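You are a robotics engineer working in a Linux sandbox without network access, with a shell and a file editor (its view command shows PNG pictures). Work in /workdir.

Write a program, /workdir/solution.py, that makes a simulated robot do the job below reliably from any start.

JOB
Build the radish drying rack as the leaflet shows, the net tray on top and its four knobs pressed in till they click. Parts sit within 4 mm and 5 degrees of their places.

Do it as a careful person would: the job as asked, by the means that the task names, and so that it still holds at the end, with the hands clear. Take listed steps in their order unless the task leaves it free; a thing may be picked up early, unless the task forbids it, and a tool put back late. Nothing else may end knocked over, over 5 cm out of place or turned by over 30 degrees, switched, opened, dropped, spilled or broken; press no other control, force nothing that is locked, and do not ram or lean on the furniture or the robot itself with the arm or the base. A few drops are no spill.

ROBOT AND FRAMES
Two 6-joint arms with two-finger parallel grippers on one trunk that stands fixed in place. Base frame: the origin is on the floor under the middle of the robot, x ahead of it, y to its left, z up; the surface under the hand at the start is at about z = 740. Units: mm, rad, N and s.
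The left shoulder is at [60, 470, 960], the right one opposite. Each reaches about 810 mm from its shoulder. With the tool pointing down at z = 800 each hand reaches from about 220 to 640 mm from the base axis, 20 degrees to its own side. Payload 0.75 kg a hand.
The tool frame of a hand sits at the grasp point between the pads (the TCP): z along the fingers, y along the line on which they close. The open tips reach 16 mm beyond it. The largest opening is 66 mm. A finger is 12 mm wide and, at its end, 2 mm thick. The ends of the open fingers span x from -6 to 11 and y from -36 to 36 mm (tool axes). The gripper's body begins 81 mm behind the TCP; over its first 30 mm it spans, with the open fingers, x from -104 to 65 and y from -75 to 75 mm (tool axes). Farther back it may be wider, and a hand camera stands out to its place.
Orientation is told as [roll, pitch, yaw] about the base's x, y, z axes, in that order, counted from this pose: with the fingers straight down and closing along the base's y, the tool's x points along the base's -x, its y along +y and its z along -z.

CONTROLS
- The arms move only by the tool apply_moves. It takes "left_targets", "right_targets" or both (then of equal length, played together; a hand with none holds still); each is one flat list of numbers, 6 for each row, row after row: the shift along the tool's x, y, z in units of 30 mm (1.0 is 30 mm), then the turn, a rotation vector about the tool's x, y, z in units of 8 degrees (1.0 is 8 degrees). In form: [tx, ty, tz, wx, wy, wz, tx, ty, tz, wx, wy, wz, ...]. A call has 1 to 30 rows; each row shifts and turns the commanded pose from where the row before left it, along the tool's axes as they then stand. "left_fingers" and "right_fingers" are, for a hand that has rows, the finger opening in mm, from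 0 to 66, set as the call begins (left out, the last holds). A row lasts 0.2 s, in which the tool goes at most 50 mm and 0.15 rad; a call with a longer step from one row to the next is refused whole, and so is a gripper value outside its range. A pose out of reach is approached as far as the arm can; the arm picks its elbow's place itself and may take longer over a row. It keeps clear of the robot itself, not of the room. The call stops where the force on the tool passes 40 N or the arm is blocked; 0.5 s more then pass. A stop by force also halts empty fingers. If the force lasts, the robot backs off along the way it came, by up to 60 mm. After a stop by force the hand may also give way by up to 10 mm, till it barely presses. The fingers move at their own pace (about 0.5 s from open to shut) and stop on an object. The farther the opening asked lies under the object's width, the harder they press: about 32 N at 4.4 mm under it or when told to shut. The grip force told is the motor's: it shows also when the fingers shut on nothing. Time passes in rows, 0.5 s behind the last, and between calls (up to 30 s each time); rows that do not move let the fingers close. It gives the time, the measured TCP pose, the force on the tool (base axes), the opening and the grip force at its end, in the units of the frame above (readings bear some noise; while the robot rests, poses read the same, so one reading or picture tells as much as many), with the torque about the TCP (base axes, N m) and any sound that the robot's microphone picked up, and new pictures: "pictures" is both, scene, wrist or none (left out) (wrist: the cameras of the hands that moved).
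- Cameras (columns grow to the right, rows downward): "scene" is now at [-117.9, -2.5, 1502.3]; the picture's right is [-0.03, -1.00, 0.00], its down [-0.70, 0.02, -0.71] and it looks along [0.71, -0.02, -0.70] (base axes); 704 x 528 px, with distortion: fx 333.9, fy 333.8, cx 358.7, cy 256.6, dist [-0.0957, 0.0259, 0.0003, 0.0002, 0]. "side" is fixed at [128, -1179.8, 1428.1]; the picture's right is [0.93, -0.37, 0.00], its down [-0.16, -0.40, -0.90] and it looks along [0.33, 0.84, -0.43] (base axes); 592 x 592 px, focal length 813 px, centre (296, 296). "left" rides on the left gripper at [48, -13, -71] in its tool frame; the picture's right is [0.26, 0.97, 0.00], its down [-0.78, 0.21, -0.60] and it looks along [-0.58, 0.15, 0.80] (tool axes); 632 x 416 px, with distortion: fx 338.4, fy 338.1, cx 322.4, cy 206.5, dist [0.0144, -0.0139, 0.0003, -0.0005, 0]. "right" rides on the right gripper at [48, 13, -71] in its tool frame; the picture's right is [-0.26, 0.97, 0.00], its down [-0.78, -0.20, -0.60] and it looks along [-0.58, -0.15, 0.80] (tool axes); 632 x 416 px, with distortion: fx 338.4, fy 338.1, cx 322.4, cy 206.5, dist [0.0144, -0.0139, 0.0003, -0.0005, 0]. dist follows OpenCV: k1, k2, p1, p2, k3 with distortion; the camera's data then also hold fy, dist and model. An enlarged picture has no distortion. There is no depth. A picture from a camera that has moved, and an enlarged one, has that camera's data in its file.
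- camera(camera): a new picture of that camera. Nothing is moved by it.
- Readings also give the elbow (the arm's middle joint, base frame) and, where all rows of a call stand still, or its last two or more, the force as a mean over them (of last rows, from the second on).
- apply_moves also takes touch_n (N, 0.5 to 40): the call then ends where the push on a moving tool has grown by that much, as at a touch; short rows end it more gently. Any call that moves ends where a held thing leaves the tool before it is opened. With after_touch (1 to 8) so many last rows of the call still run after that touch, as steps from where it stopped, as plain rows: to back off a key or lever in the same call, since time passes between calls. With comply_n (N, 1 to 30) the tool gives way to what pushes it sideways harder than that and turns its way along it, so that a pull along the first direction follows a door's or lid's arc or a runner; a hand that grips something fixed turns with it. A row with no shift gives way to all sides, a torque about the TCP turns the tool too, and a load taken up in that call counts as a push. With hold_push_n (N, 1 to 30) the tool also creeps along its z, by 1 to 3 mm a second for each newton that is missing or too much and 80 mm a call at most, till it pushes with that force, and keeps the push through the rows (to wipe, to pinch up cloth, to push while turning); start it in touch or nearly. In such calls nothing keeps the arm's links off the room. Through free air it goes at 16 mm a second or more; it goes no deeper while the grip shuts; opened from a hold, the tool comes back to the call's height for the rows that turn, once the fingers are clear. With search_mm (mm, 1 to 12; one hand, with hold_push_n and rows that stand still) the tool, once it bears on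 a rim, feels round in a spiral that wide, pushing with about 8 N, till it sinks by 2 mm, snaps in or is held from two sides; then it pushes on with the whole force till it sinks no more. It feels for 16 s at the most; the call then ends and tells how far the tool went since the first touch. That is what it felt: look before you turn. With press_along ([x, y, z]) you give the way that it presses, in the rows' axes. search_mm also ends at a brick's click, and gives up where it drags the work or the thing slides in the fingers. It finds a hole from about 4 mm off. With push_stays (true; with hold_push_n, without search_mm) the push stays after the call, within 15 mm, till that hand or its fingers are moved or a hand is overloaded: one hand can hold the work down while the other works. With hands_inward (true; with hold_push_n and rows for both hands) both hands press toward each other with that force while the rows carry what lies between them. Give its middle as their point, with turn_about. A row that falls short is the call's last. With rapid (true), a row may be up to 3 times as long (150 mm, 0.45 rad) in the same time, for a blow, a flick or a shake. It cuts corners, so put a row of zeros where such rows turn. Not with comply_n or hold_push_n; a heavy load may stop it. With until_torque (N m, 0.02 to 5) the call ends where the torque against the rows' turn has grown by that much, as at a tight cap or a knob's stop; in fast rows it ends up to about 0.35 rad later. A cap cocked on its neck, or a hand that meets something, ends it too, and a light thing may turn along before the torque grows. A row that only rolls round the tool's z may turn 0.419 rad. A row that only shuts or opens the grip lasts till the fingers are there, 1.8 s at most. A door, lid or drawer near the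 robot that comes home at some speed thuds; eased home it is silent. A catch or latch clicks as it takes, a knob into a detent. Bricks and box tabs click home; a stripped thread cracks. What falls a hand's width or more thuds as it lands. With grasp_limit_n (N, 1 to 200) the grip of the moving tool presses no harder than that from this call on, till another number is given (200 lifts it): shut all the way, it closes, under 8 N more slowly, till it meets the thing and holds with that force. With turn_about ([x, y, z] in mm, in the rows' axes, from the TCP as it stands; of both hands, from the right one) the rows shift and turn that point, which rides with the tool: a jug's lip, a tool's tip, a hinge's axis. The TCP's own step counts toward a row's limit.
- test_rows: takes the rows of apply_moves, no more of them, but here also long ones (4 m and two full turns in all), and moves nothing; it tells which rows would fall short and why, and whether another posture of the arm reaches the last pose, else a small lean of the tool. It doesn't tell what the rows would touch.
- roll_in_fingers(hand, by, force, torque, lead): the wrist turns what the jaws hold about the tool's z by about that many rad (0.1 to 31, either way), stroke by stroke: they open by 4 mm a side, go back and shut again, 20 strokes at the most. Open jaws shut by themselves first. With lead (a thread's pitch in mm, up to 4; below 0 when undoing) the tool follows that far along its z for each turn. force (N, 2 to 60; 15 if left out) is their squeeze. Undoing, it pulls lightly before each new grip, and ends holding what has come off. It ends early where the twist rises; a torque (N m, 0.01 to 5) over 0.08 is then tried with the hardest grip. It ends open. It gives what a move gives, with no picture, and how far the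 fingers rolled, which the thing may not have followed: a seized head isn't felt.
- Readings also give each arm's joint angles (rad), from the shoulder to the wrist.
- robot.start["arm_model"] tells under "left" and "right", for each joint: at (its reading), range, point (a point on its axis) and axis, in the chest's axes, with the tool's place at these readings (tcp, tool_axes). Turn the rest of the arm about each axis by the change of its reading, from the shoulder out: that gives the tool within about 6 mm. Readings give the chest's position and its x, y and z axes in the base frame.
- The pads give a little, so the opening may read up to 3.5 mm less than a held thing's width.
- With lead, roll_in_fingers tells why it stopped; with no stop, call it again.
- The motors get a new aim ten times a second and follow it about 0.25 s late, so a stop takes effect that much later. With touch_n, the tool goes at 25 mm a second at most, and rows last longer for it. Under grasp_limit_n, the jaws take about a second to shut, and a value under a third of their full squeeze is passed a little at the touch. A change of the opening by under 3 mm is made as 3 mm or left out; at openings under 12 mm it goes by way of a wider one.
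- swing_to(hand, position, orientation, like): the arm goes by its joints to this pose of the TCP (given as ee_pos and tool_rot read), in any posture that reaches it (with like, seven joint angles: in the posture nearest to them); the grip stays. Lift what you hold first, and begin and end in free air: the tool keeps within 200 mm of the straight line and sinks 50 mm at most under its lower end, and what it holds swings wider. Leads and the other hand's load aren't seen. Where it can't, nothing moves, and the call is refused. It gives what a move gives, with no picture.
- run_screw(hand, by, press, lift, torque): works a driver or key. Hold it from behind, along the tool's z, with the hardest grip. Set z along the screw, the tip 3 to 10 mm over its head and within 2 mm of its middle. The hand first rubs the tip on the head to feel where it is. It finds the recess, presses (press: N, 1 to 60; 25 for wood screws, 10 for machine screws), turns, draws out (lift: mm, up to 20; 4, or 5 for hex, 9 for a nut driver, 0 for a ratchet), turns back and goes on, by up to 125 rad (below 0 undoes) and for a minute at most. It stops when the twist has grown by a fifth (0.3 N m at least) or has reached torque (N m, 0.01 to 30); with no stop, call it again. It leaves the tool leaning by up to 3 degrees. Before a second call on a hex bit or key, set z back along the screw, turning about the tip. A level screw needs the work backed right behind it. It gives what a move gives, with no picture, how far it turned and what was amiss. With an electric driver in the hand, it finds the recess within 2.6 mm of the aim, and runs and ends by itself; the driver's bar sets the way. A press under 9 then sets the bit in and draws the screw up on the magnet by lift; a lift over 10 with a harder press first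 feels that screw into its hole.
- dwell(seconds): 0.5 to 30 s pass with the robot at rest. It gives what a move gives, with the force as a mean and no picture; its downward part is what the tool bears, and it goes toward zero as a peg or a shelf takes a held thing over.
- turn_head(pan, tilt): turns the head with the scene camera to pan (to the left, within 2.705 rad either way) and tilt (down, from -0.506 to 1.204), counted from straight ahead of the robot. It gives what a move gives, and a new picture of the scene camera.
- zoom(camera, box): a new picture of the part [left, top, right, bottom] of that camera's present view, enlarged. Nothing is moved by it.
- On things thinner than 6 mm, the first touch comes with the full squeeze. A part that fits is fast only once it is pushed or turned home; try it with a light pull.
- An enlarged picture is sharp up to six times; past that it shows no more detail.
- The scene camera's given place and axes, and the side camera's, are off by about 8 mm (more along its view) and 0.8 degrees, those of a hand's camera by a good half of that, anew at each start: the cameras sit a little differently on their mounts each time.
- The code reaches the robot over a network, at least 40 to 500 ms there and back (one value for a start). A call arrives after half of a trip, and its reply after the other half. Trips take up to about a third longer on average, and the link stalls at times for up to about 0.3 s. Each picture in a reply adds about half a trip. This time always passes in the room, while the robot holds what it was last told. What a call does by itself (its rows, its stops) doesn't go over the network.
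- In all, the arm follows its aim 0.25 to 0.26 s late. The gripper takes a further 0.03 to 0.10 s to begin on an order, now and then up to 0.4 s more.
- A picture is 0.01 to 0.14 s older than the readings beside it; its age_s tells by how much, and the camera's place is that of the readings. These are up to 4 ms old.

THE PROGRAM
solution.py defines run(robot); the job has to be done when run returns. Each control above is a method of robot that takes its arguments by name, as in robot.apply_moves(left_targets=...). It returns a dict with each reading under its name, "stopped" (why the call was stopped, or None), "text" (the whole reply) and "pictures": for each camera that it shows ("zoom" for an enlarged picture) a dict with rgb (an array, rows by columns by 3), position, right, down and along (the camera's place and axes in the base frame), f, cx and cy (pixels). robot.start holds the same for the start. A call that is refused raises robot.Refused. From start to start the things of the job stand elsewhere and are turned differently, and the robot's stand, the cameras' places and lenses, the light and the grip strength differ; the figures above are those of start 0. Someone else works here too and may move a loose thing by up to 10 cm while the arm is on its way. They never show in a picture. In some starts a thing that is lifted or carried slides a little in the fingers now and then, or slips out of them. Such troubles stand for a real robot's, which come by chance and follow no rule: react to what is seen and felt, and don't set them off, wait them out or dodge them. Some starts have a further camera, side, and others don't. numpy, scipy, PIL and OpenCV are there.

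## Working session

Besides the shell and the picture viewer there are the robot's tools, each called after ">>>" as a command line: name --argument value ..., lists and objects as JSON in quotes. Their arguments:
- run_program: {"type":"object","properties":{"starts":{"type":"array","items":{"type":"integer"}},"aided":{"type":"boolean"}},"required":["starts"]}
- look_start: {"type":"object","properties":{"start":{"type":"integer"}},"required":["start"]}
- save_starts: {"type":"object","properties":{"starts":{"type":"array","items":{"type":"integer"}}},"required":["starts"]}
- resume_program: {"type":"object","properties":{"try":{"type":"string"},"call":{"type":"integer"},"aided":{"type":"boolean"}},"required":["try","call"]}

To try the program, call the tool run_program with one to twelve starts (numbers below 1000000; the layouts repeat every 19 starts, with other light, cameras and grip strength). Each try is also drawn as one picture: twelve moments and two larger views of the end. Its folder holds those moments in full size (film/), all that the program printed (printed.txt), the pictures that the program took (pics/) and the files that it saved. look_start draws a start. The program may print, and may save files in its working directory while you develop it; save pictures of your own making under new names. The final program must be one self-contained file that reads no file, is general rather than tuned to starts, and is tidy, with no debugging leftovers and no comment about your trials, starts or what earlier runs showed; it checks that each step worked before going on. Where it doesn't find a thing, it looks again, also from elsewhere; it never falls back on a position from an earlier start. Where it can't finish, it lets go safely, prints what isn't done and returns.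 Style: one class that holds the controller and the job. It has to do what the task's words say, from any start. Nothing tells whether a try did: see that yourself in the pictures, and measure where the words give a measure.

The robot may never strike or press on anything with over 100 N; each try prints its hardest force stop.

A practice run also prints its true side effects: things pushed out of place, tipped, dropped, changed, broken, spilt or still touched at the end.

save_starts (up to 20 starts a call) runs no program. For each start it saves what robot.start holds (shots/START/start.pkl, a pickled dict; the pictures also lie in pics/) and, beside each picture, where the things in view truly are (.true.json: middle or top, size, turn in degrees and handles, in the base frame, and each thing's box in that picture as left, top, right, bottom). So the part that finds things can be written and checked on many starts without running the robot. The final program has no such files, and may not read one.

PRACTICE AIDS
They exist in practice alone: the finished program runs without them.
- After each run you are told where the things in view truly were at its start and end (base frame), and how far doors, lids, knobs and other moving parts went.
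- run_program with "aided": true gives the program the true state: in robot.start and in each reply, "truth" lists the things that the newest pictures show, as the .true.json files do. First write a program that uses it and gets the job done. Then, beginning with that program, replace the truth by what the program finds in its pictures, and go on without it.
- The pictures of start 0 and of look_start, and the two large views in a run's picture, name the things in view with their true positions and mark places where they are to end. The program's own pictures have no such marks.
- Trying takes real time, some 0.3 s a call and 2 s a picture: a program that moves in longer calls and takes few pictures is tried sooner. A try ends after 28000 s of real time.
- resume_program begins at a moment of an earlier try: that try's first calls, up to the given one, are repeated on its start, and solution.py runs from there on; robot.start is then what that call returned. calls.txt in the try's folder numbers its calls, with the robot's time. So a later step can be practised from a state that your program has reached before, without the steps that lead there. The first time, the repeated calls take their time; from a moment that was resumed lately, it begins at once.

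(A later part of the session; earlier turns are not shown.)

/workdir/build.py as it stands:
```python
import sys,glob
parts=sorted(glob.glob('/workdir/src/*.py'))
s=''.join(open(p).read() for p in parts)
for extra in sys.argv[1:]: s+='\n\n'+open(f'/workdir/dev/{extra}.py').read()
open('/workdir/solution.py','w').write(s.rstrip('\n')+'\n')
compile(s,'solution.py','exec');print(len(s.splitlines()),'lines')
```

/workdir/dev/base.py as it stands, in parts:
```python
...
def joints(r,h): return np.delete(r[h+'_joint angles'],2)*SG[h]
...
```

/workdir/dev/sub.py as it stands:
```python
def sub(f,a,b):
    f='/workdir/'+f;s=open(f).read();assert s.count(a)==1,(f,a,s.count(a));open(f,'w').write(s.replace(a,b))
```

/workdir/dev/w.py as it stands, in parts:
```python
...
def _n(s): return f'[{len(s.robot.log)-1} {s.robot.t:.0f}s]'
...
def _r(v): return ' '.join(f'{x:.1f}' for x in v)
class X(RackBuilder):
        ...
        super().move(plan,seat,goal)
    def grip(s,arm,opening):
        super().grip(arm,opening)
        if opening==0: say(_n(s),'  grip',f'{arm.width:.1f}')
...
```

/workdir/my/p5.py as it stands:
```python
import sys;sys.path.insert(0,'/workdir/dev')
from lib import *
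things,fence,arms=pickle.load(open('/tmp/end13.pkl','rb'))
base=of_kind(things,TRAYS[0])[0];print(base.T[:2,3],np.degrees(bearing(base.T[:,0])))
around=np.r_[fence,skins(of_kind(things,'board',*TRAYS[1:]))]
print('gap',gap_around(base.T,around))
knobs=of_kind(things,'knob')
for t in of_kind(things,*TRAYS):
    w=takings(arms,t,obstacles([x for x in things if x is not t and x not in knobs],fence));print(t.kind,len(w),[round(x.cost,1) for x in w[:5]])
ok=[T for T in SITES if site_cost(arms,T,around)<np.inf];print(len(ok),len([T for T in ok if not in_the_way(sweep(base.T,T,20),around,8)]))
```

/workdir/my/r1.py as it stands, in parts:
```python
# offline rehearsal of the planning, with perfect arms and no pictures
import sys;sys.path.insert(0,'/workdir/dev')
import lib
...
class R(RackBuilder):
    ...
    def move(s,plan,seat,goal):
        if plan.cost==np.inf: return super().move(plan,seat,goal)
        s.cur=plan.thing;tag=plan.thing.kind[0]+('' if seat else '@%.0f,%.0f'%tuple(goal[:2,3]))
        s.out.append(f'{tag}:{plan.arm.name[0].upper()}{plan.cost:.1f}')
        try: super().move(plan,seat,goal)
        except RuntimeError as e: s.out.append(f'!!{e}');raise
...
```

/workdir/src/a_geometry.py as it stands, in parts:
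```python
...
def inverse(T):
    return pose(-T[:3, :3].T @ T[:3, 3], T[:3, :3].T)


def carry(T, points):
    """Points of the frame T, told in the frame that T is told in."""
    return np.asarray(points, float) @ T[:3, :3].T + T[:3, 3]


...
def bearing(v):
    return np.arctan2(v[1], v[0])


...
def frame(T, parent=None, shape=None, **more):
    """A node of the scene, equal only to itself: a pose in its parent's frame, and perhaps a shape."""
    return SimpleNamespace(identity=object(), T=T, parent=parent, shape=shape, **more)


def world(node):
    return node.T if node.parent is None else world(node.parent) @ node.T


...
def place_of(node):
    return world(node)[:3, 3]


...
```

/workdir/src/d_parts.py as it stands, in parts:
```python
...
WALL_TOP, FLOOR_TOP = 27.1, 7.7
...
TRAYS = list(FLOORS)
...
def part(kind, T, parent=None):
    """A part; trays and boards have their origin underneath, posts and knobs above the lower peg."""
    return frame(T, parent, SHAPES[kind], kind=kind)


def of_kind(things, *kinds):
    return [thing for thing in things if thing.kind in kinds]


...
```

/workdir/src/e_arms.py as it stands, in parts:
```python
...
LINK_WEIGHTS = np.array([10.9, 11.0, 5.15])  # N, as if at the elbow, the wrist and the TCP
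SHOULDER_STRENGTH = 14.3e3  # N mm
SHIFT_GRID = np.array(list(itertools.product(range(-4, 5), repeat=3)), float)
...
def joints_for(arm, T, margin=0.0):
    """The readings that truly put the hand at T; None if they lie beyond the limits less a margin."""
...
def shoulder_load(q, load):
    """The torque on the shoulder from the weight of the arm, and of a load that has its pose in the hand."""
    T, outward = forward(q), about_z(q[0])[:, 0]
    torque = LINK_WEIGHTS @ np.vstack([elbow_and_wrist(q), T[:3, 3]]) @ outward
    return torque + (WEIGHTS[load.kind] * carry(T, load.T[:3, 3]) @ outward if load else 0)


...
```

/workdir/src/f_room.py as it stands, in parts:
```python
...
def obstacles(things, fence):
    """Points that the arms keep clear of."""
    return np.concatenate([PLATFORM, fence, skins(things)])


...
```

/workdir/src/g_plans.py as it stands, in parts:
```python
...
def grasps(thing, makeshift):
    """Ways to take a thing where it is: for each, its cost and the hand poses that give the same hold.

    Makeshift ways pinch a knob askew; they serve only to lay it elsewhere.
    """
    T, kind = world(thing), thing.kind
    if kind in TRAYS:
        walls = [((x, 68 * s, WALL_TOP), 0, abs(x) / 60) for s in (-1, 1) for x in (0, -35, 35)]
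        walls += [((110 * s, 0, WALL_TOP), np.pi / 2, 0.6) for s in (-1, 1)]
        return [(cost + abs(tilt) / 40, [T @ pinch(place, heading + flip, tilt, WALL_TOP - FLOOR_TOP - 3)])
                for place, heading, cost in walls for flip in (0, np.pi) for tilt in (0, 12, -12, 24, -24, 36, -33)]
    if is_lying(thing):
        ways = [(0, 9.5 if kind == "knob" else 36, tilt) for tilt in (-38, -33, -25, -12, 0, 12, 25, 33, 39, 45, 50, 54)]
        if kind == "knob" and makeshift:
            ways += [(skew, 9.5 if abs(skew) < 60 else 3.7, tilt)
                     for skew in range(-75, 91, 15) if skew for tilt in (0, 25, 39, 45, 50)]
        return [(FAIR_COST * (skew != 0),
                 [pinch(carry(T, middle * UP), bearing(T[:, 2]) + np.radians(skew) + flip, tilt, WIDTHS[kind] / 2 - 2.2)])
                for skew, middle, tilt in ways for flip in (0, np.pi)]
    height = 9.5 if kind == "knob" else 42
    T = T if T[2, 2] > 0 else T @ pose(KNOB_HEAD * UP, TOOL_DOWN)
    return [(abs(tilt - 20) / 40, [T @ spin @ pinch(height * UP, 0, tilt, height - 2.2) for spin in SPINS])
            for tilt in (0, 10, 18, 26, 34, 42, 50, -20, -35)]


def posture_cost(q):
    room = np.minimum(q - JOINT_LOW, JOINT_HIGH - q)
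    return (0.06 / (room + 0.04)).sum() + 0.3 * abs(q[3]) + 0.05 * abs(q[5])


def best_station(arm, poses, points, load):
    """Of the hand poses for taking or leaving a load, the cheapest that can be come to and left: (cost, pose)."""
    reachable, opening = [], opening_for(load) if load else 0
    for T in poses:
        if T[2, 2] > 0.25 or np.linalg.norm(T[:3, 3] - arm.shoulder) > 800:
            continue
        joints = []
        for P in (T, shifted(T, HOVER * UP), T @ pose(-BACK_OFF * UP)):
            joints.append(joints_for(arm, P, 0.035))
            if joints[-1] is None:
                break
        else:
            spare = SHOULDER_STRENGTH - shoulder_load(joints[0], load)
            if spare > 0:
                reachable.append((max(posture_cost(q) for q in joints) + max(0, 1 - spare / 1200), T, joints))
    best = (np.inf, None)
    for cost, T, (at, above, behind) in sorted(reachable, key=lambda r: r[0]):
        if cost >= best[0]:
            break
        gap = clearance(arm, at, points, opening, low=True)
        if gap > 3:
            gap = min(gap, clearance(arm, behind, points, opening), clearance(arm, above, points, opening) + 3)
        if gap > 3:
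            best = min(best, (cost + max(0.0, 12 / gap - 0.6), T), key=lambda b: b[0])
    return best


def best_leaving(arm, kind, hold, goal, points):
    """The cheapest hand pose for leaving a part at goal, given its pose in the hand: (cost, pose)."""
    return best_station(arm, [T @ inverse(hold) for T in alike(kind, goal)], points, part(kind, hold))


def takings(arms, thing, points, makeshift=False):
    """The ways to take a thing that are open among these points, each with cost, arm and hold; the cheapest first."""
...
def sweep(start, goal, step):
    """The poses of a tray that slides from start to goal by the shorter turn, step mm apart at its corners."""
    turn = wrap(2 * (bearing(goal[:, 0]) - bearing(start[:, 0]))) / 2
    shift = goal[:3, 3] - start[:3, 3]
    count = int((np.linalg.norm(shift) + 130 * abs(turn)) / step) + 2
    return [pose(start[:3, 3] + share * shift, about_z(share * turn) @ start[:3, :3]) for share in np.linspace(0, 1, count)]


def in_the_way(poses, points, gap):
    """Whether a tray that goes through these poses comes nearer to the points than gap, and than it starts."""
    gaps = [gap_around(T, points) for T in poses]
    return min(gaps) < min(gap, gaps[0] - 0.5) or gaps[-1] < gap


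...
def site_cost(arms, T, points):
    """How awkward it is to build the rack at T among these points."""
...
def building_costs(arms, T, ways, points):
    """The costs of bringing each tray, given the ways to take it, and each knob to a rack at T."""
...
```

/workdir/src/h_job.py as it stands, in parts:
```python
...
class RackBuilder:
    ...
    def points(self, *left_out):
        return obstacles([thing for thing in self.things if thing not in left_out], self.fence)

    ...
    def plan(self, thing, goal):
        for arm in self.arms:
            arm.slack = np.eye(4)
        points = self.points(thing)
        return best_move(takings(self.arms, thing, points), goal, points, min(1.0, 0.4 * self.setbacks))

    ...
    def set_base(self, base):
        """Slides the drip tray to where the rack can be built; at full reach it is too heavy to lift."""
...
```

View /workdir/my/plan_13.png

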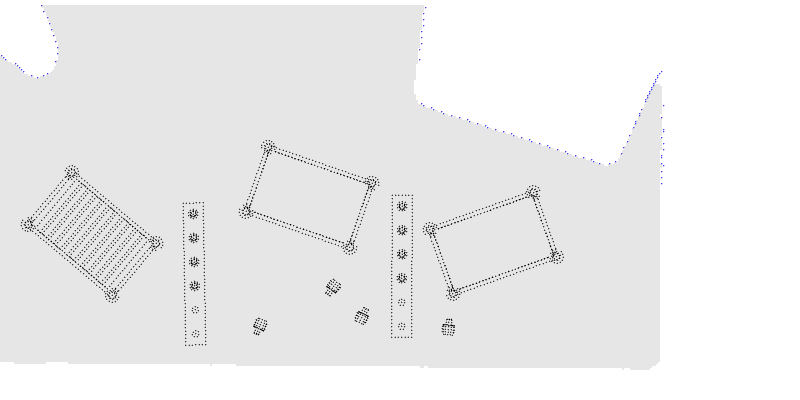

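```bash
cd /workdir && python - <<'E'
import sys;sys.path.insert(0,'/workdir/dev')
from sub import sub
sub('src/g_plans.py','''            spare = SHOULDER_STRENGTH - shoulder_load(joints[0], load)
            if spare > 0:
                reachable.append((max(posture_cost(q) for q in joints) + max(0, 1 - spare / 1200), T, joints))
''','''            strain = max(0.0, (shoulder_load(joints[0], load) - EASY_LOAD) / 700) ** 2
            reachable.append((max(posture_cost(q) for q in joints) + strain, T, joints))
''')
sub('src/e_arms.py','SHOULDER_STRENGTH = 14.3e3  # N mm','EASY_LOAD = 13.2e3  # N mm; with an eighth more the shoulder can no longer lift')
sub('my/r1.py','''        s.out.append(f'{tag}:{plan.arm.name[0].upper()}{plan.cost:.1f}')
''','''        T=best_leaving(plan.arm,plan.thing.kind,plan.hold,world(frame(goal,seat)),s.points(plan.thing))[1];L=part(plan.thing.kind,plan.hold)
        M=[shoulder_load(joints_for(plan.arm,X),L)/1000 for X in (world(plan.thing)@inverse(plan.hold),T)]
        s.out.append(f'{tag}:{plan.arm.name[0].upper()}{plan.cost:.1f}'+(f'({M[0]:.1f}>{M[1]:.1f})' if max(M)>13.3 else ''))
''')
E
(timeout 280 python my/r1.py 0 1 2 3 4 5 6 7 8 9 > /tmp/o1 2>&1 & timeout 280 python my/r1.py 10 11 12 13 14 15 16 17 18 > /tmp/o2 2>&1; wait); cat /tmp/o1 /tmp/o2 | grep -v "^The rack" | sed -E 's/ p:[LR][0-9.]+ / /g; s/ p:[LR][0-9.]+ / /g;s/cal[0-9] //g' | cut -c1-260
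```

```text
0 19s 2009 d562,88,165>520,85,75:l k@290,120:L3.1 p:R0.9 s:L0.9 p:R2.1 n:R3.8(10.8>13.8) k:L3.2 k:L2.7 k:R2.8 k:L3.1
1 28s 2210 k@410,280:L1.4 k@450,480:L9.2(13.4>10.8) k@450,380:L1.2 d594,-52,73>440,-50,90:r p:R0.9 s:L2.6(13.5>13.7) p:R1.3 n:R1.0 k:L2.8 k:L2.7 k:R3.3 k:L2.9
2 20s 2138 d479,-39,95>460,-35,90:r k@310,120:L0.9 k@310,-120:R1.0 p:R0.8 s:L1.8(10.1>13.4) p:R1.0 n:R1.3 k:L2.7 k:L2.7 k:R4.0 k:L7.0(10.0>13.3)
3 20s 2106 d467,98,5>480,70,165:l k@390,-240:R2.8 p:R0.9 s:L0.9 p:R1.0 n:R2.7 k:L3.3 k:L2.8 k:R2.9 k:R3.2
4 22s 2090 d514,-13,163>460,25,90:l k@370,200:L1.9 k@430,360:L8.2 p:R0.9 s:L1.0 p:R1.4 n:R1.8 k:L2.8 k:L2.9 k:R2.7 k:R4.4
5 26s 2011 d561,33,42>500,10,90:r k@330,-280:R1.0 p:R0.8 s:L1.2 p:R0.8 n:R1.9 k:L4.7 k:L4.1 k:R2.8 k:R3.0
6 29s 2116 k@410,-660:R0.9 k@450,-560:R0.8 d557,28,2>460,-20,90:r p:R0.8 s:L1.7 p:R1.6 n:R1.2 k:L3.6 k:R3.0 k:R2.6 k:R2.6
7 18s 2076 d507,34,107>480,25,90:l k@310,100:L1.0 k@450,-560:R9.5(13.3>10.8) s:L1.3 p:R1.0 n:R1.8 k:L3.3 k:L3.8 k:R2.8 k:R2.6
8 17s 1929 d495,62,143>460,70,90:l p:R0.9 s:L0.9 p:R1.6 n:R2.7 k:L2.8 k:L3.0 k:R2.9 k:R2.7
9 16s 2062 d574,97,123>540,55,75:l k@310,100:L3.5 p:R0.9 s:L1.5 p:R1.1 n:R2.9(11.5>13.5) k:L3.0 k:L2.7 k:R2.9 k:L2.8
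10 18s 2097 d458,-82,88>460,-50,105:r k@310,160:L0.8 k@350,-200:R1.3 p:R1.0 s:L1.6 p:R0.8 n:R1.0 k:L2.8 k:L3.3 k:R3.3 k:R2.9
11 21s 1954 d524,-103,100>480,-125,90:r p:R1.0 s:L4.0(12.5>13.8) p:R0.8 n:R0.8 k:L2.9 k:L3.6 k:R3.3 k:R3.0
12 18s 1990 d546,69,21>500,25,75:l k@310,120:L1.3 p:R0.9 s:L1.3 p:R1.0 n:R2.1 k:L2.9 k:L2.6 k:R3.0 k:L3.7
Not done: drip tray, lower posts, slatted tray, upper posts, net tray, knobs (there is no room for the rack).
13 28s 359 cal7
14 24s 2252 d580,63,19>500,55,165:l k@290,140:L2.6 k@410,660:L2.0 k@450,560:L4.6 p:R0.9 s:L1.2 p:R1.0 n:R3.1(9.2>13.6) k:L2.9 k:L2.6 k:R2.9 k:L3.6
15 31s 2238 k@310,-140:R0.9 k@350,200:L0.8 k@390,-700:R1.4 d562,-121,1>480,-80,105:r p:R0.9 s:L2.8(12.1>13.6) p:R0.8 n:R0.9 k:L2.8 k:R3.3 k:R2.8 k:R2.9
16 22s 2136 d516,180,175>460,115,60:l k@290,120:L1.5 k@350,220:L3.2 k@350,740:L1.6 p:R1.0 s:L0.8 p:R1.0 n:R4.5(10.2>14.0) k:L3.2 k:L4.4 k:L3.4 k:L2.8
17 18s 1935 d532,-29,81>460,-35,90:r k@390,240:L0.9 p:R1.0 s:L2.0 p:R1.0 n:R1.2 k:L2.7 k:L3.0 k:R2.7 k:R4.1
18 16s 2159 p:R0.8 k@410,-660:R1.3 s:L2.3 k@450,380:L8.2 k@450,560:L9.3 n:R1.3 k:L2.8 k:L2.8 k:R2.9 k:L6.2
```

```bash
cd /workdir && grep -h "^13 " my/r1?.txt | cut -c1-250; cat >> my/p5.py <<'E'
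trays=of_kind(things,*TRAYS);ways={t.kind:takings(arms,t,obstacles([x for x in things if x is not t and x not in knobs],fence)) for t in trays}
pts=obstacles([x for x in things if x not in trays and x not in knobs],fence)
ok.sort(key=lambda T:T[1,3]+T[0,3]*.3)
for T in ok[:120:6]:
    print(T[:2,3],round(np.degrees(bearing(T[:,0]))),'cost %.1f'%site_cost(arms,T,around),in_the_way(sweep(base.T,T,20),around,8),np.round(list(building_costs(arms,T,ways,pts)),1))
E
python my/p5.py
```

```text
13 37s 2086 cal7 cal7 k@430,300:L0.8 k@330,760:L1.0 k@330,-180:R6.9 d@440,130:L0.9 p:L1.1 p:L1.0 p:L1.3 p:L1.1 s:L0.7 p:L0.9 p:L0.8 p:R3.1 p:R1.9 n:R3.2 k:L2.2 k:L2.1 k:R2.5 k:R2.2
[575.32 181.78] 70.89170997026767
gap 32.33353945161211
net tray 74 [np.float64(0.4), np.float64(0.5), np.float64(0.8), np.float64(0.8), np.float64(0.8)]
slatted tray 91 [np.float64(0.3), np.float64(0.4), np.float64(0.6), np.float64(0.6), np.float64(0.7)]
drip tray 47 [np.float64(0.5), np.float64(0.5), np.float64(0.9), np.float64(0.9), np.float64(0.9)]
494 467
[440. 115.] 0 cost 6.9 True [3.3 0.7 1.  2.6 2.6 2.8 2.7]
[440. 145.] 0 cost 3.5 False [inf 0.7 1.  2.6 2.6 2.9 2.7]
[460. 145.] 15 cost 6.0 True [inf 0.7 1.  2.7 2.7 2.9 2.6]
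[440. 160.] 15 cost 4.0 False [inf 0.7 1.  2.7 2.7 2.9 2.6]
[500. 145.] 15 cost 6.0 True [inf 0.7 1.  2.7 2.7 2.9 2.7]
[460. 160.] 150 cost 7.6 True [inf 0.7 0.9 2.6 2.8 2.7 2.7]
[480. 160.] 90 cost 4.1 False [inf 0.8 0.9 2.9 2.6 2.7 2.6]
[440. 175.] 45 cost 5.9 False [inf 0.7 0.9 2.6 2.7 2.7 2.7]
[440. 175.] 135 cost 6.4 False [inf 0.7 0.9 2.6 2.7 2.6 2.7]
[500. 160.] 90 cost 4.7 False [inf 0.8 0.9 2.8 2.7 2.7 2.6]
[460. 175.] 45 cost 5.2 False [inf 0.7 0.9 2.6 2.7 2.7 2.7]
[460. 175.] 135 cost 6.4 False [inf 0.7 0.9 2.7 2.7 2.6 2.7]
[520. 160.] 90 cost 5.3 False [inf 0.8 0.9 2.8 2.8 2.7 2.6]
[480. 175.] 45 cost 5.3 False [inf 0.7 0.9 2.7 2.7 2.7 2.7]
[480. 175.] 135 cost 6.4 False [inf 0.8 0.9 2.7 2.7 2.6 2.7]
[440. 190.] 45 cost 3.4 False [inf 0.7 0.9 2.6 2.7 2.7 2.7]
[440. 190.] 135 cost 3.5 False [inf 0.7 0.9 2.6 2.7 2.6 2.7]
[500. 175.] 15 cost 3.0 False [inf 0.7 1.  2.6 2.7 3.  2.7]
[500. 175.] 105 cost 4.9 False [inf 0.8 0.9 2.9 2.6 2.7 2.6]
[460. 190.] 15 cost 2.7 False [inf 0.7 1.  2.6 2.7 3.  2.6]
```

```bash
cd /workdir && python - <<'E'
import sys;sys.path.insert(0,'/workdir/dev')
from sub import sub
sub('src/g_plans.py','''        walls = [((x, 68 * s, WALL_TOP), 0, abs(x) / 60) for s in (-1, 1) for x in (0, -35, 35)]
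        walls += [((110 * s, 0, WALL_TOP), np.pi / 2, 0.6) for s in (-1, 1)]
''','''        walls = [((x, 68 * s, WALL_TOP), 0, (x / 40) ** 2) for s in (-1, 1) for x in (0, -30, 30, -60, 60)]
        walls += [((110 * s, y, WALL_TOP), np.pi / 2, 0.6 + (y / 40) ** 2) for s in (-1, 1) for y in (0, -30, 30)]
''')
sub('src/g_plans.py','for tilt in (0, 12, -12, 24, -24, 36, -33)]','for tilt in (0, 12, -12, 24, -24, 36, -33, 44)]')
E
python my/p5.py
```

```text
[575.32 181.78] 70.89170997026767
gap 32.33353945161211
net tray 155 [np.float64(0.4), np.float64(0.5), np.float64(0.8), np.float64(0.8), np.float64(0.8)]
slatted tray 197 [np.float64(0.3), np.float64(0.4), np.float64(0.6), np.float64(0.6), np.float64(0.7)]
drip tray 99 [np.float64(0.5), np.float64(0.5), np.float64(0.9), np.float64(0.9), np.float64(0.9)]
494 467
[440. 115.] 0 cost 6.9 True [3.3 0.7 1.  2.6 2.6 2.8 2.7]
[440. 145.] 0 cost 3.5 False [4.  0.7 1.  2.6 2.6 2.9 2.7]
[460. 145.] 15 cost 6.0 True [4.5 0.7 1.  2.7 2.7 2.9 2.6]
[440. 160.] 15 cost 4.0 False [4.5 0.7 1.  2.7 2.7 2.9 2.6]
[500. 145.] 15 cost 6.0 True [11.   0.7  1.   2.7  2.7  2.9  2.7]
[460. 160.] 150 cost 7.6 True [11.1  0.7  0.9  2.6  2.8  2.7  2.7]
[480. 160.] 90 cost 4.1 False [6.7 0.8 0.9 2.9 2.6 2.7 2.6]
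[440. 175.] 45 cost 5.9 False [5.7 0.7 0.9 2.6 2.7 2.7 2.7]
[440. 175.] 135 cost 6.4 False [inf 0.7 0.9 2.6 2.7 2.6 2.7]
[500. 160.] 90 cost 4.7 False [10.9  0.8  0.9  2.8  2.7  2.7  2.6]
[460. 175.] 45 cost 5.2 False [6.7 0.7 0.9 2.6 2.7 2.7 2.7]
[460. 175.] 135 cost 6.4 False [inf 0.7 0.9 2.7 2.7 2.6 2.7]
[520. 160.] 90 cost 5.3 False [10.9  0.8  0.9  2.8  2.8  2.7  2.6]
[480. 175.] 45 cost 5.3 False [8.5 0.7 0.9 2.7 2.7 2.7 2.7]
[480. 175.] 135 cost 6.4 False [inf 0.8 0.9 2.7 2.7 2.6 2.7]
[440. 190.] 45 cost 3.4 False [6.8 0.7 0.9 2.6 2.7 2.7 2.7]
[440. 190.] 135 cost 3.5 False [inf 0.7 0.9 2.6 2.7 2.6 2.7]
[500. 175.] 15 cost 3.0 False [10.9  0.7  1.   2.6  2.7  3.   2.7]
[500. 175.] 105 cost 4.9 False [10.9  0.8  0.9  2.9  2.6  2.7  2.6]
[460. 190.] 15 cost 2.7 False [10.9  0.7  1.   2.6  2.7  3.   2.6]
```

```bash
cd /workdir && python - <<'E'
import sys;sys.path.insert(0,'/workdir/dev')
from sub import sub
sub('dev/w.py','''    def grip(s,arm,opening):''','''    def set_base(s,b):
        say(_n(s),'BASE',_r(place_of(b)),f'{np.degrees(bearing(b.T[:,0])):.0f}')
        try: super().set_base(b)
        finally: say(_n(s),'  site',_r(s.site[:3,3]),f'{np.degrees(bearing(s.site[:,0])):.0f}','got',_r(place_of(b)),f'{np.degrees(bearing(world(b)[:,0])):.0f}')
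    def put_back(s,arm):
        say(_n(s),'PUT BACK',arm.held.kind);super().put_back(arm)
    def lift(s,arm,point,by):
        n=len(s.robot.log);p=carry(arm.hand.T,point);super().lift(arm,point,by)
        say(_n(s),f'    lift n={len(s.robot.log)-n}',_r(carry(arm.hand.T,point)-p),'F',_r(arm.force))
    def grip(s,arm,opening):''')
E
python build.py dbg w
```

```text
2033 lines
```

>>> run_program --starts '[57,65]'

```text
start 57: the program ran to its end; ended at 588 s after 344 calls; force stops 0; side effects: none; picture: runs/033_start57/film.png
truly, at the start (base frame, mm): drip tray middle [574.0, 85.0, 756.0], turned -15.0 degrees; slatted tray middle [491.0, 512.0, 756.0], turned 179.0 degrees; net tray middle [468.0, -360.0, 756.0], turned 138.0 degrees; bamboo post middle [538.0, 327.0, 785.0], turned -77.0 degrees; bamboo post middle [500.0, -123.0, 785.0], turned -81.0 degrees; bamboo post middle [585.0, 338.0, 785.0], turned -77.0 degrees; bamboo post middle [548.0, -116.0, 785.0], turned -81.0 degrees; bamboo post middle [632.0, 348.0, 785.0], turned -77.0 degrees; bamboo post middle [595.0, -109.0, 785.0], turned -81.0 degrees; bamboo post middle [679.0, 359.0, 785.0], turned -77.0 degrees; bamboo post middle [643.0, -102.0, 785.0], turned -81.0 degrees; corner knob middle [377.0, 154.0, 752.0], turned 60.0 degrees; corner knob middle [396.0, 19.0, 752.0], turned -104.0 degrees; corner knob middle [388.0, 69.0, 752.0], turned -1.0 degrees; corner knob middle [313.0, -167.0, 752.0], turned -12.0 degrees; peg board middle [561.0, 332.0, 748.0], turned -77.0 degrees
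truly, at the end (base frame, mm): drip tray middle [528.0, 101.0, 756.0], turned -101.0 degrees; slatted tray middle [528.0, 100.0, 846.0], turned 79.0 degrees; net tray middle [468.0, -360.0, 756.0], turned 138.0 degrees; bamboo post middle [561.0, 156.0, 758.0], turned 89.0 degrees; bamboo post middle [572.0, -21.0, 801.0], turned -42.0 degrees; bamboo post middle [616.0, 195.0, 801.0], turned -86.0 degrees; bamboo post middle [439.0, 6.0, 801.0], turned -71.0 degrees; bamboo post middle [483.0, 222.0, 801.0], turned -86.0 degrees; bamboo post middle [596.0, -109.0, 785.0], turned -81.0 degrees; bamboo post middle [679.0, 359.0, 785.0], turned -77.0 degrees; bamboo post middle [643.0, -102.0, 785.0], turned -81.0 degrees; corner knob middle [299.0, 136.0, 752.0], turned -90.0 degrees; corner knob middle [300.0, -68.0, 752.0], turned 90.0 degrees; corner knob middle [388.0, 69.0, 752.0], turned -1.0 degrees; corner knob middle [313.0, -167.0, 752.0], turned -12.0 degrees; peg board middle [562.0, 332.0, 748.0], turned -77.0 degrees
Traceback (most recent call last):
  File "solution.py", line 2027, in run
    try: x.work()
         ~~~~~~^^
  File "solution.py", line 1904, in work
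    if not self.advance():
           ~~~~~~~~~~~~^^
  File "solution.py", line 1967, in advance
    try: return super().advance()
                ~~~~~~~~~~~~~~~^^
  File "solution.py", line 1858, in advance
    self.survey()
    ~~~~~~~~~~~^^
  File "solution.py", line 1975, in survey
    try: super().survey()
         ~~~~~~~~~~~~~~^^
  File "solution.py", line 1482, in survey
    self.search_closely()
    ~~~~~~~~~~~~~~~~~~~^^
  File "solution.py", line 1494, in search_closely
    self.gather(balance(view), arm.fingers)
    ~~~~~~~~~~~^^^^^^^^^^^^^^^^^^^^^^^^^^^^
  File "solution.py", line 1462, in gather
    self.things += find_stray(view, self.things + hands, self.table, kind)
                   ~~~~~~~~~~^^^^^^^^^^^^^^^^^^^^^^^^^^^^^^^^^^^^^^^^^^^^^
  File "solution.py", line 817, in find_stray
    levels = {0, 16} | {round(place_of(tray)[2] - TABLE_Z + FLOOR_TOP) for tray in of_kind(things, *TRAYS)}
                                                                                   ~~~~~~~^^^^^^^^^^^^^^^^
  File "solution.py", line 560, in of_kind
    return [thing for thing in things if thing.kind in kinds]
                                         ^^^^^^^^^^
AttributeError: 'types.SimpleNamespace' object has no attribute 'kind'

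345 calls 587s cpu 83 | 172:the post is not where it was

start 65: the program ran to its end; ended at 1111 s after 654 calls; force stops 0; side effects: none; picture: runs/033_start65/film.png
truly, at the start (base frame, mm): drip tray middle [495.0, 68.0, 756.0], turned 143.0 degrees; slatted tray middle [621.0, 443.0, 756.0], turned -12.0 degrees; net tray middle [436.0, -367.0, 756.0], turned 29.0 degrees; bamboo post middle [448.0, 281.0, 785.0], turned -91.0 degrees; bamboo post middle [459.0, -111.0, 785.0], turned -89.0 degrees; bamboo post middle [496.0, 280.0, 785.0], turned -91.0 degrees; bamboo post middle [507.0, -111.0, 785.0], turned -89.0 degrees; bamboo post middle [544.0, 279.0, 785.0], turned -91.0 degrees; bamboo post middle [555.0, -110.0, 785.0], turned -89.0 degrees; bamboo post middle [592.0, 278.0, 785.0], turned -91.0 degrees; bamboo post middle [603.0, -109.0, 785.0], turned -89.0 degrees; corner knob middle [299.0, 353.0, 752.0], turned -80.0 degrees; corner knob middle [346.0, -203.0, 752.0], turned -167.0 degrees; corner knob middle [306.0, 175.0, 752.0], turned 73.0 degrees; corner knob middle [459.0, -186.0, 752.0], turned -1.0 degrees; peg board middle [472.0, 280.0, 748.0], turned -91.0 degrees
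truly, at the end (base frame, mm): drip tray middle [468.0, 81.0, 756.0], turned 93.0 degrees; slatted tray middle [468.0, 81.0, 846.0], turned -88.0 degrees; net tray middle [468.0, 81.0, 936.0], turned 93.0 degrees; bamboo post middle [531.0, 194.0, 801.0], turned -102.0 degrees; bamboo post middle [541.0, -26.0, 801.0], turned -73.0 degrees; bamboo post middle [395.0, 188.0, 801.0], turned -118.0 degrees; bamboo post middle [405.0, -32.0, 801.0], turned -72.0 degrees; bamboo post middle [531.0, 194.0, 891.0], turned -102.0 degrees; bamboo post middle [541.0, -26.0, 891.0], turned -73.0 degrees; bamboo post middle [395.0, 188.0, 891.0], turned -57.0 degrees; bamboo post middle [405.0, -32.0, 891.0], turned -73.0 degrees; corner knob middle [531.0, 194.0, 957.0], turned 92.0 degrees; corner knob middle [541.0, -26.0, 957.0], turned -103.0 degrees; corner knob middle [396.0, 188.0, 957.0], turned 65.0 degrees; corner knob middle [406.0, -32.0, 957.0], turned 168.0 degrees
The rack is built and its four knobs have clicked.
655 calls 1110s cpu 114
```

```bash
cd /workdir && grep -v "settle\|square" runs/033_start57/dbg.txt | cut -c1-190 | tail -62
```

```text
[244 444s]   look r   hold -0.7 0.7 0.1 0.9 0.2 -0.6 a=0.77/90
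[246 450s]   look r drip tray rel -0.2 -1.5 -0.8 moved -0.2 -1.1 -0.0 a=0.96/137 all=0.91/147  hold 1.0 0.1 2.4 0.6 0.1 -0.4 a=0.75/107
[259 462s]   look r drip tray rel -0.7 0.0 0.2 moved -0.7 -0.0 -0.0 a=0.92/164 all=0.92/164  hold -0.1 0.0 -0.1 0.1 0.2 -0.1 a=0.57/102
[261 464s]   lower True 0.6 -0.4 -0.0 0.0 -0.8 0.7
[264 468s]   look r post rel 0.7 -1.0 -0.7 moved 0.3 -1.2 -0.4 a=0.77/102 all=0.85/253 
[264 468s]   left OK -109.8 -68.5 31.6 tilt 0.3
[264 468s] MOVE post 533.6 -124.2 756.0 -> 423.2 -1.3 772.0 right cost 1.0 tilt-in-hand 18
[266 471s]   look r post rel 0.2 -0.6 -0.4 moved 0.3 -0.5 0.0 a=0.99/77 all=0.98/212 
[272 478s]   grip 17.6
[275 481s]     lift n=3 1.1 0.0 25.6 F 1.6 0.4 -1.6
[276 482s]   look r   hold -0.2 0.8 0.1 -0.2 -0.1 0.1 a=0.94/93
[278 486s]   look r drip tray rel 0.6 -0.5 -0.7 moved 0.7 -0.3 0.0 a=0.87/231 all=0.84/249  hold -0.0 -0.1 0.1 -0.1 0.0 0.0 a=0.85/96
[290 496s]   look r drip tray rel 0.3 0.8 0.5 moved -0.1 0.2 0.0 a=0.89/178 all=0.89/178  hold -0.0 0.0 -0.1 -0.0 -0.1 0.0 a=0.55/80
[292 498s]   lower True 0.9 0.6 0.9 -0.2 0.2 -0.1
[295 502s]   look r post rel 0.7 1.4 0.2 moved 0.1 0.6 0.3 a=0.72/93 all=0.85/360 
[295 502s]   left OK -110.0 67.9 32.3 tilt 0.1
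[301 511s] survey {} net tray 453,-367,0; slatted tray 481,506,0; drip tray 515,94,0; board 551,326,0; board 511,-128,0; knob 303,-174,12; knob 291,131,12; knob 291,-73,12; knob 380,64,12; p
[301 511s] MOVE slatted tray 481.1 506.0 740.0 -> 515.0 93.9 830.0 left cost 0.8 tilt-in-hand 0
[303 525s]   look l slatted tray rel -0.9 -0.0 -0.5 moved -0.8 -0.0 0.0 a=0.99/650 all=0.99/650 
[307 530s]   grip 7.4
[310 534s]     lift n=3 0.9 -0.9 23.2 F 0.2 0.5 -3.7
[311 534s]   look l   hold 0.5 1.4 0.2 0.2 -0.6 0.1 a=0.94/335
[314 542s]   look l drip tray rel 0.6 0.4 1.4 moved -0.2 0.7 0.0 a=0.97/388 all=0.92/1334  hold -0.0 -0.2 3.5 1.1 0.5 0.2 a=0.99/279
[321 548s]   look l drip tray rel 0.2 -0.1 0.2 moved -0.2 -0.4 -0.0 a=0.97/384 all=0.92/1323  hold -0.1 0.0 0.3 -0.2 0.1 -0.0 a=0.99/286
[332 558s]   look l drip tray rel 0.3 0.4 0.5 moved -0.1 -0.1 -0.0 a=0.96/386 all=0.92/1321  hold -0.0 0.0 0.1 0.1 0.1 0.1 a=0.97/277
[334 560s]   lower True 0.5 1.0 0.6 0.1 -0.2 0.1
[337 565s]   look l slatted tray rel -0.1 -0.0 0.1 moved 0.2 -0.1 0.2 a=0.97/539 all=0.97/629 
[337 565s]   left OK 0.4 -0.0 90.2 tilt 0.3
[344 587s] survey {'post': 1} net tray 453,-367,0; drip tray 515,94,0; board 551,326,0; board 511,-128,0; knob 303,-174,12; knob 291,-73,12; knob 291,131,12; knob 380,64,12 built 6
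Traceback (most recent call last):
  File "solution.py", line 2027, in run
    try: x.work()
         ~~~~~~^^
  File "solution.py", line 1904, in work
    if not self.advance():
           ~~~~~~~~~~~~^^
  File "solution.py", line 1967, in advance
    try: return super().advance()
                ~~~~~~~~~~~~~~~^^
  File "solution.py", line 1858, in advance
    self.survey()
    ~~~~~~~~~~~^^
  File "solution.py", line 1975, in survey
    try: super().survey()
         ~~~~~~~~~~~~~~^^
  File "solution.py", line 1482, in survey
    self.search_closely()
    ~~~~~~~~~~~~~~~~~~~^^
  File "solution.py", line 1494, in search_closely
    self.gather(balance(view), arm.fingers)
    ~~~~~~~~~~~^^^^^^^^^^^^^^^^^^^^^^^^^^^^
  File "solution.py", line 1462, in gather
    self.things += find_stray(view, self.things + hands, self.table, kind)
                   ~~~~~~~~~~^^^^^^^^^^^^^^^^^^^^^^^^^^^^^^^^^^^^^^^^^^^^^
  File "solution.py", line 817, in find_stray
    levels = {0, 16} | {round(place_of(tray)[2] - TABLE_Z + FLOOR_TOP) for tray in of_kind(things, *TRAYS)}
                                                                                   ~~~~~~~^^^^^^^^^^^^^^^^
  File "solution.py", line 560, in of_kind
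    return [thing for thing in things if thing.kind in kinds]
                                         ^^^^^^^^^^
AttributeError: 'types.SimpleNamespace' object has no attribute 'kind'
```

View /workdir/runs/033_start65/film.png

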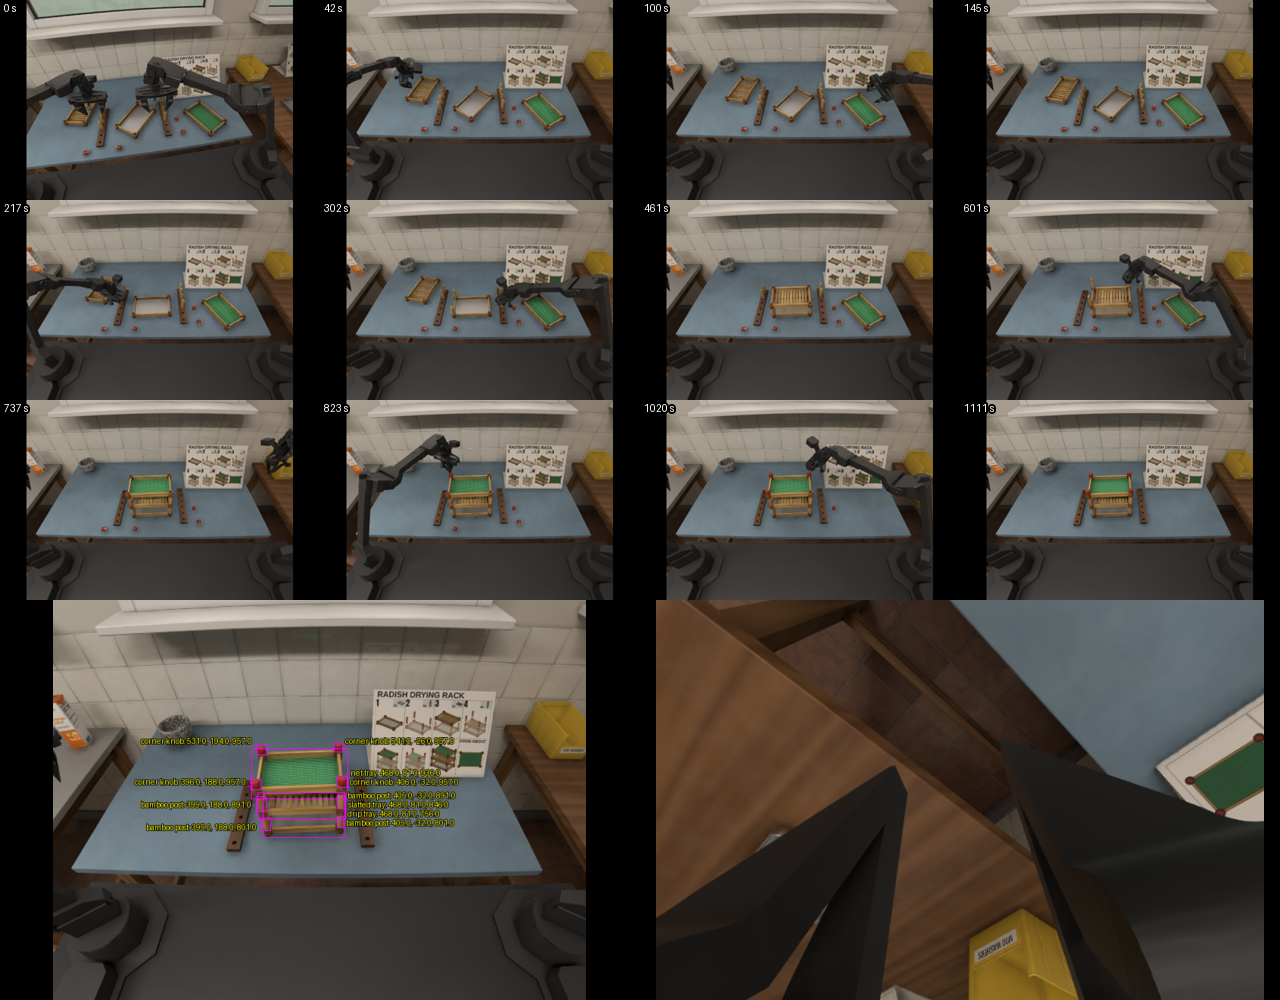

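```bash
cd /workdir && sed -n '4,/^\[18[0-9]/p' runs/033_start57/dbg.txt | cut -c1-230 | grep -v "^\[\(7[3-9]\|[89][0-9]\|1[0-2][0-9]\|13[0-7]\) "; echo; sed -n '/MOVE knob/,$p' runs/033_start65/dbg.txt | grep -v square | cut -c1-170 | head -48
```

```text
[48 132s] survey {} net tray 453,-367,0; slatted tray 481,506,0; drip tray 561,78,0; board 510,-127,0; board 550,326,0; knob 303,-174,12; knob 380,64,12; knob 367,152,12; knob 382,9,12 built 1
[48 132s] MOVE knob 367.0 152.0 751.7 -> 290.0 140.0 751.6 left cost 0.9 tilt-in-hand 90
[50 151s]   look l knob rel -1.8 0.9 0.0 moved -1.6 0.8 0.0 a=0.94/83 all=0.94/83 
[50 151s]     square n=0 off -0.4 0.5 0.4
[55 156s]     settle z=18.4 n=3 off 0.4 -0.3 0.7 F -0.6 1.6 -0.5
[56 157s]   grip 22.6
[59 160s]     lift n=3 0.0 0.2 23.8 F 1.3 -2.4 -1.6
[60 161s]   look l   hold -0.6 -0.5 -0.7 0.1 0.3 0.3 a=0.76/116
[62 166s]   look l   hold 0.0 -0.1 -0.1 0.0 0.0 -0.1 a=0.78/117
[63 168s]     square n=1 off 0.1 -0.1 0.2
[65 169s]     settle z=26.6 n=1 off -0.5 0.4 -0.3 F 0.0 0.0 1.1
[68 172s]     settle z=20.6 n=3 off -0.6 0.4 -0.3 F 0.1 0.0 1.0
[69 173s]     settle z=16.6 n=1 off -0.6 0.4 0.1 F 0.2 0.4 0.8
[72 175s]     settle z=14.1 n=3 off 0.4 -1.0 0.9 F -2.6 2.9 1.2
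[139 301s]   look l post rel -0.5 0.0 0.2 moved -0.5 0.1 0.0 a=0.92/77 all=0.79/211 
[139 301s]     square n=0 off -0.4 0.2 0.9
[144 306s]     settle z=60.4 n=3 off -0.1 0.3 -0.1 F -1.3 0.7 -1.0
[145 307s]   grip 17.6
[148 311s]     lift n=3 0.1 0.2 24.8 F 1.2 -1.0 -2.5
[149 312s]   look l   hold -0.3 0.4 -0.9 -0.0 0.2 0.0 a=0.82/119
[151 317s]   look l drip tray rel -0.5 -0.2 -0.1 moved -0.6 -0.2 0.0 a=0.91/156 all=0.91/156  hold 0.1 -0.0 -0.1 -0.0 -0.1 0.0 a=0.85/129
[151 317s]     square n=0 off -0.2 -0.2 0.1
[156 322s]     settle z=35.0 n=4 off -0.1 -0.5 -0.7 F -2.3 0.4 0.6
[159 324s]     settle z=29.0 n=3 off 0.7 0.9 -0.3 F 2.0 -0.6 1.7
[160 325s]     settle z=26.0 n=1 off -0.3 -0.0 -0.3 F -0.4 0.9 0.8
[163 327s]     settle z=23.0 n=3 off 0.0 0.1 -0.7 F -6.4 1.6 -0.3
[166 330s]     settle z=20.5 n=3 off -0.0 0.1 -0.3 F -4.1 2.5 1.5
[167 331s]   look l drip tray rel 0.1 0.4 -0.7 moved 0.5 0.1 0.0 a=0.93/144 all=0.93/144  hold -0.0 -0.1 -0.2 -0.3 0.2 0.1 a=0.65/124
[169 333s]     settle z=19.4 n=2 off -0.2 0.2 0.4 F -5.8 3.8 5.9
[169 333s]   lower True -0.0 -0.1 -0.2 1.2 0.7 -0.0
[172 337s]   look l post rel 5.0 11.9 0.2 moved 4.3 11.0 0.0 a=0.01/85 all=0.61/230 
[172 337s] !!! the post is not where it was < look<look<leave<leave<move<move<fill_corner
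[177 344s] survey {} net tray 453,-367,0; slatted tray 481,506,0; drip tray 514,94,0; board 550,326,0; board 510,-127,0; knob 303,-174,12; knob 291,131,12; knob 291,-73,12; knob 380,64,12; post 517,149,17 built 1
[177 344s] MOVE post 573.6 330.9 756.0 -> 602.5 188.5 772.0 left cost 1.1 tilt-in-hand 18
[179 361s]   look l post rel -0.9 -0.2 0.1 moved -0.8 -0.1 -0.0 a=0.99/77 all=0.81/216 
[179 361s]     square n=0 off -0.1 -0.2 0.3
[184 366s]     settle z=60.4 n=3 off -0.2 -0.7 0.2 F -1.2 1.4 -0.9

[436 742s] MOVE knob 302.4 340.8 751.6 -> 532.1 181.9 954.3 left cost 2.8 tilt-in-hand 90
[438 757s]   look l knob rel -0.1 0.0 0.6 moved -0.9 0.4 0.0 a=0.93/84 all=0.93/84 
[443 762s]     settle z=18.4 n=3 off -1.0 -0.3 -0.2 F 0.2 -0.1 1.4
[444 764s]   grip 21.9
[447 768s]     lift n=3 -0.3 0.2 24.2 F -0.1 0.9 -2.3
[448 768s]   look l   hold -0.3 -1.1 -0.9 0.1 -0.1 0.2 a=0.77/98
[451 783s]   look l net tray rel -1.3 0.4 1.1 moved -0.9 0.4 0.1 a=0.58/273 all=0.63/362  hold 0.3 -0.2 -0.3 0.0 -0.0 -0.2 a=0.80/93
[460 793s]     settle z=217.4 n=5 off -0.7 -0.9 -0.6 F 2.8 0.1 -1.4
[461 794s]     settle z=211.4 n=1 off 0.4 -0.0 -0.4 F -2.8 0.0 0.7
[464 796s]     settle z=208.4 n=3 off 1.3 -0.3 0.2 F -2.0 0.4 -0.1
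[465 797s]     settle z=205.4 n=1 off -0.3 0.0 0.5 F 1.2 0.4 -0.3
[466 798s]     settle z=202.9 n=1 off -0.6 0.1 -0.4 F -0.6 -0.7 0.1
[467 799s]   look l net tray rel -0.3 -0.1 -0.2 moved 0.2 -0.2 0.0 a=0.66/276 all=0.69/387  hold 0.1 0.0 -0.3 -0.0 -0.0 -0.3 a=0.64/74
[469 802s]     settle z=201.9 n=2 off 0.2 0.4 -0.3 F -3.0 0.4 1.2
[469 802s]   lower True -0.3 0.4 -0.9 -0.8 0.3 0.0
[472 806s]   look l knob rel 0.0 0.1 -1.7 moved 0.0 0.1 -0.7 a=0.95/59 all=0.79/709 
[472 806s]   left OK -110.2 68.1 33.6 tilt 0.6
[472 806s] PRESS 531.8 181.9 953.7 z0=33.6
[475 816s]   look l knob rel 0.2 1.2 0.4 moved 0.6 1.2 0.1 a=0.74/61 all=0.81/225 
[476 818s]   grip 0.0
[482 824s]     settle z=234.9 n=5 off -0.5 -0.3 0.7 F 5.8 -2.5 5.2
[487 829s] HEARD snap
[491 835s]     lift n=3 -0.1 0.1 23.3 F -4.5 2.1 -1.4
[493 838s]   look l knob rel -1.5 0.3 0.0 moved -1.5 0.3 -0.0 a=0.90/62 all=0.84/227 
[493 838s]   pressed 1 -110.5 67.5 33.6
[493 838s] MOVE knob 306.9 171.2 751.6 -> 395.4 178.4 954.8 left cost 2.9 tilt-in-hand 65
[496 853s]   look l knob rel -0.3 2.4 0.3 moved -0.3 2.2 0.0 a=0.89/73 all=0.89/73 
[500 858s]     settle z=20.7 n=1 off -0.3 0.4 0.4 F -0.4 -0.7 1.0
[501 860s]   grip 22.4
[504 863s]     lift n=3 -1.2 0.2 23.9 F 0.2 -0.5 -1.6
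[505 864s]   look l   hold 1.1 0.2 -3.4 -0.0 1.7 0.0 a=0.68/93
[508 876s]   look l net tray rel -1.0 0.8 -0.1 moved -0.9 0.7 -0.0 a=0.92/128 all=0.86/162  hold 0.4 0.0 -0.4 0.0 0.0 0.0 a=0.59/86
[510 878s]     settle z=217.7 n=0 off -0.1 0.1 0.9 F -0.4 1.0 1.0
[512 880s]     settle z=211.7 n=2 off 0.4 -0.0 -0.2 F 0.4 0.1 0.5
[513 881s]     settle z=208.7 n=1 off 0.2 0.1 0.8 F 0.0 0.0 0.1
[514 882s]     settle z=205.7 n=1 off 0.1 0.1 0.4 F 0.8 0.4 1.2
[515 883s]     settle z=203.2 n=1 off 0.6 0.0 0.7 F 0.7 -0.1 3.1
[516 884s]   look l net tray rel -0.1 -0.6 -0.1 moved 0.1 -0.8 0.0 a=0.79/94 all=0.73/132  hold 0.3 -0.1 -0.5 -0.0 -0.0 -0.1 a=0.58/86
[518 886s]     settle z=202.1 n=2 off 0.4 0.1 1.8 F 0.5 1.7 5.8
[518 886s]   lower True -0.4 0.2 1.2 0.2 -0.5 -0.1
[521 890s]   look l knob rel 0.2 0.3 -0.4 moved -0.2 0.7 -0.2 a=0.89/63 all=0.70/298 
[521 890s]   left OK -110.8 -67.6 34.1 tilt 0.7
[521 890s] PRESS 394.6 179.2 954.5 z0=34.1
[524 900s]   look l knob rel 0.8 1.0 0.4 moved 0.9 0.9 -0.1 a=0.74/61 all=0.68/461 
[525 902s]   grip 0.0
[528 906s]     settle z=235.6 n=2 off -0.4 -0.5 -0.8 F 1.5 -1.0 3.0
[530 907s] HEARD snap
[534 912s]     lift n=3 0.7 0.3 23.3 F -1.8 1.9 -1.0
```

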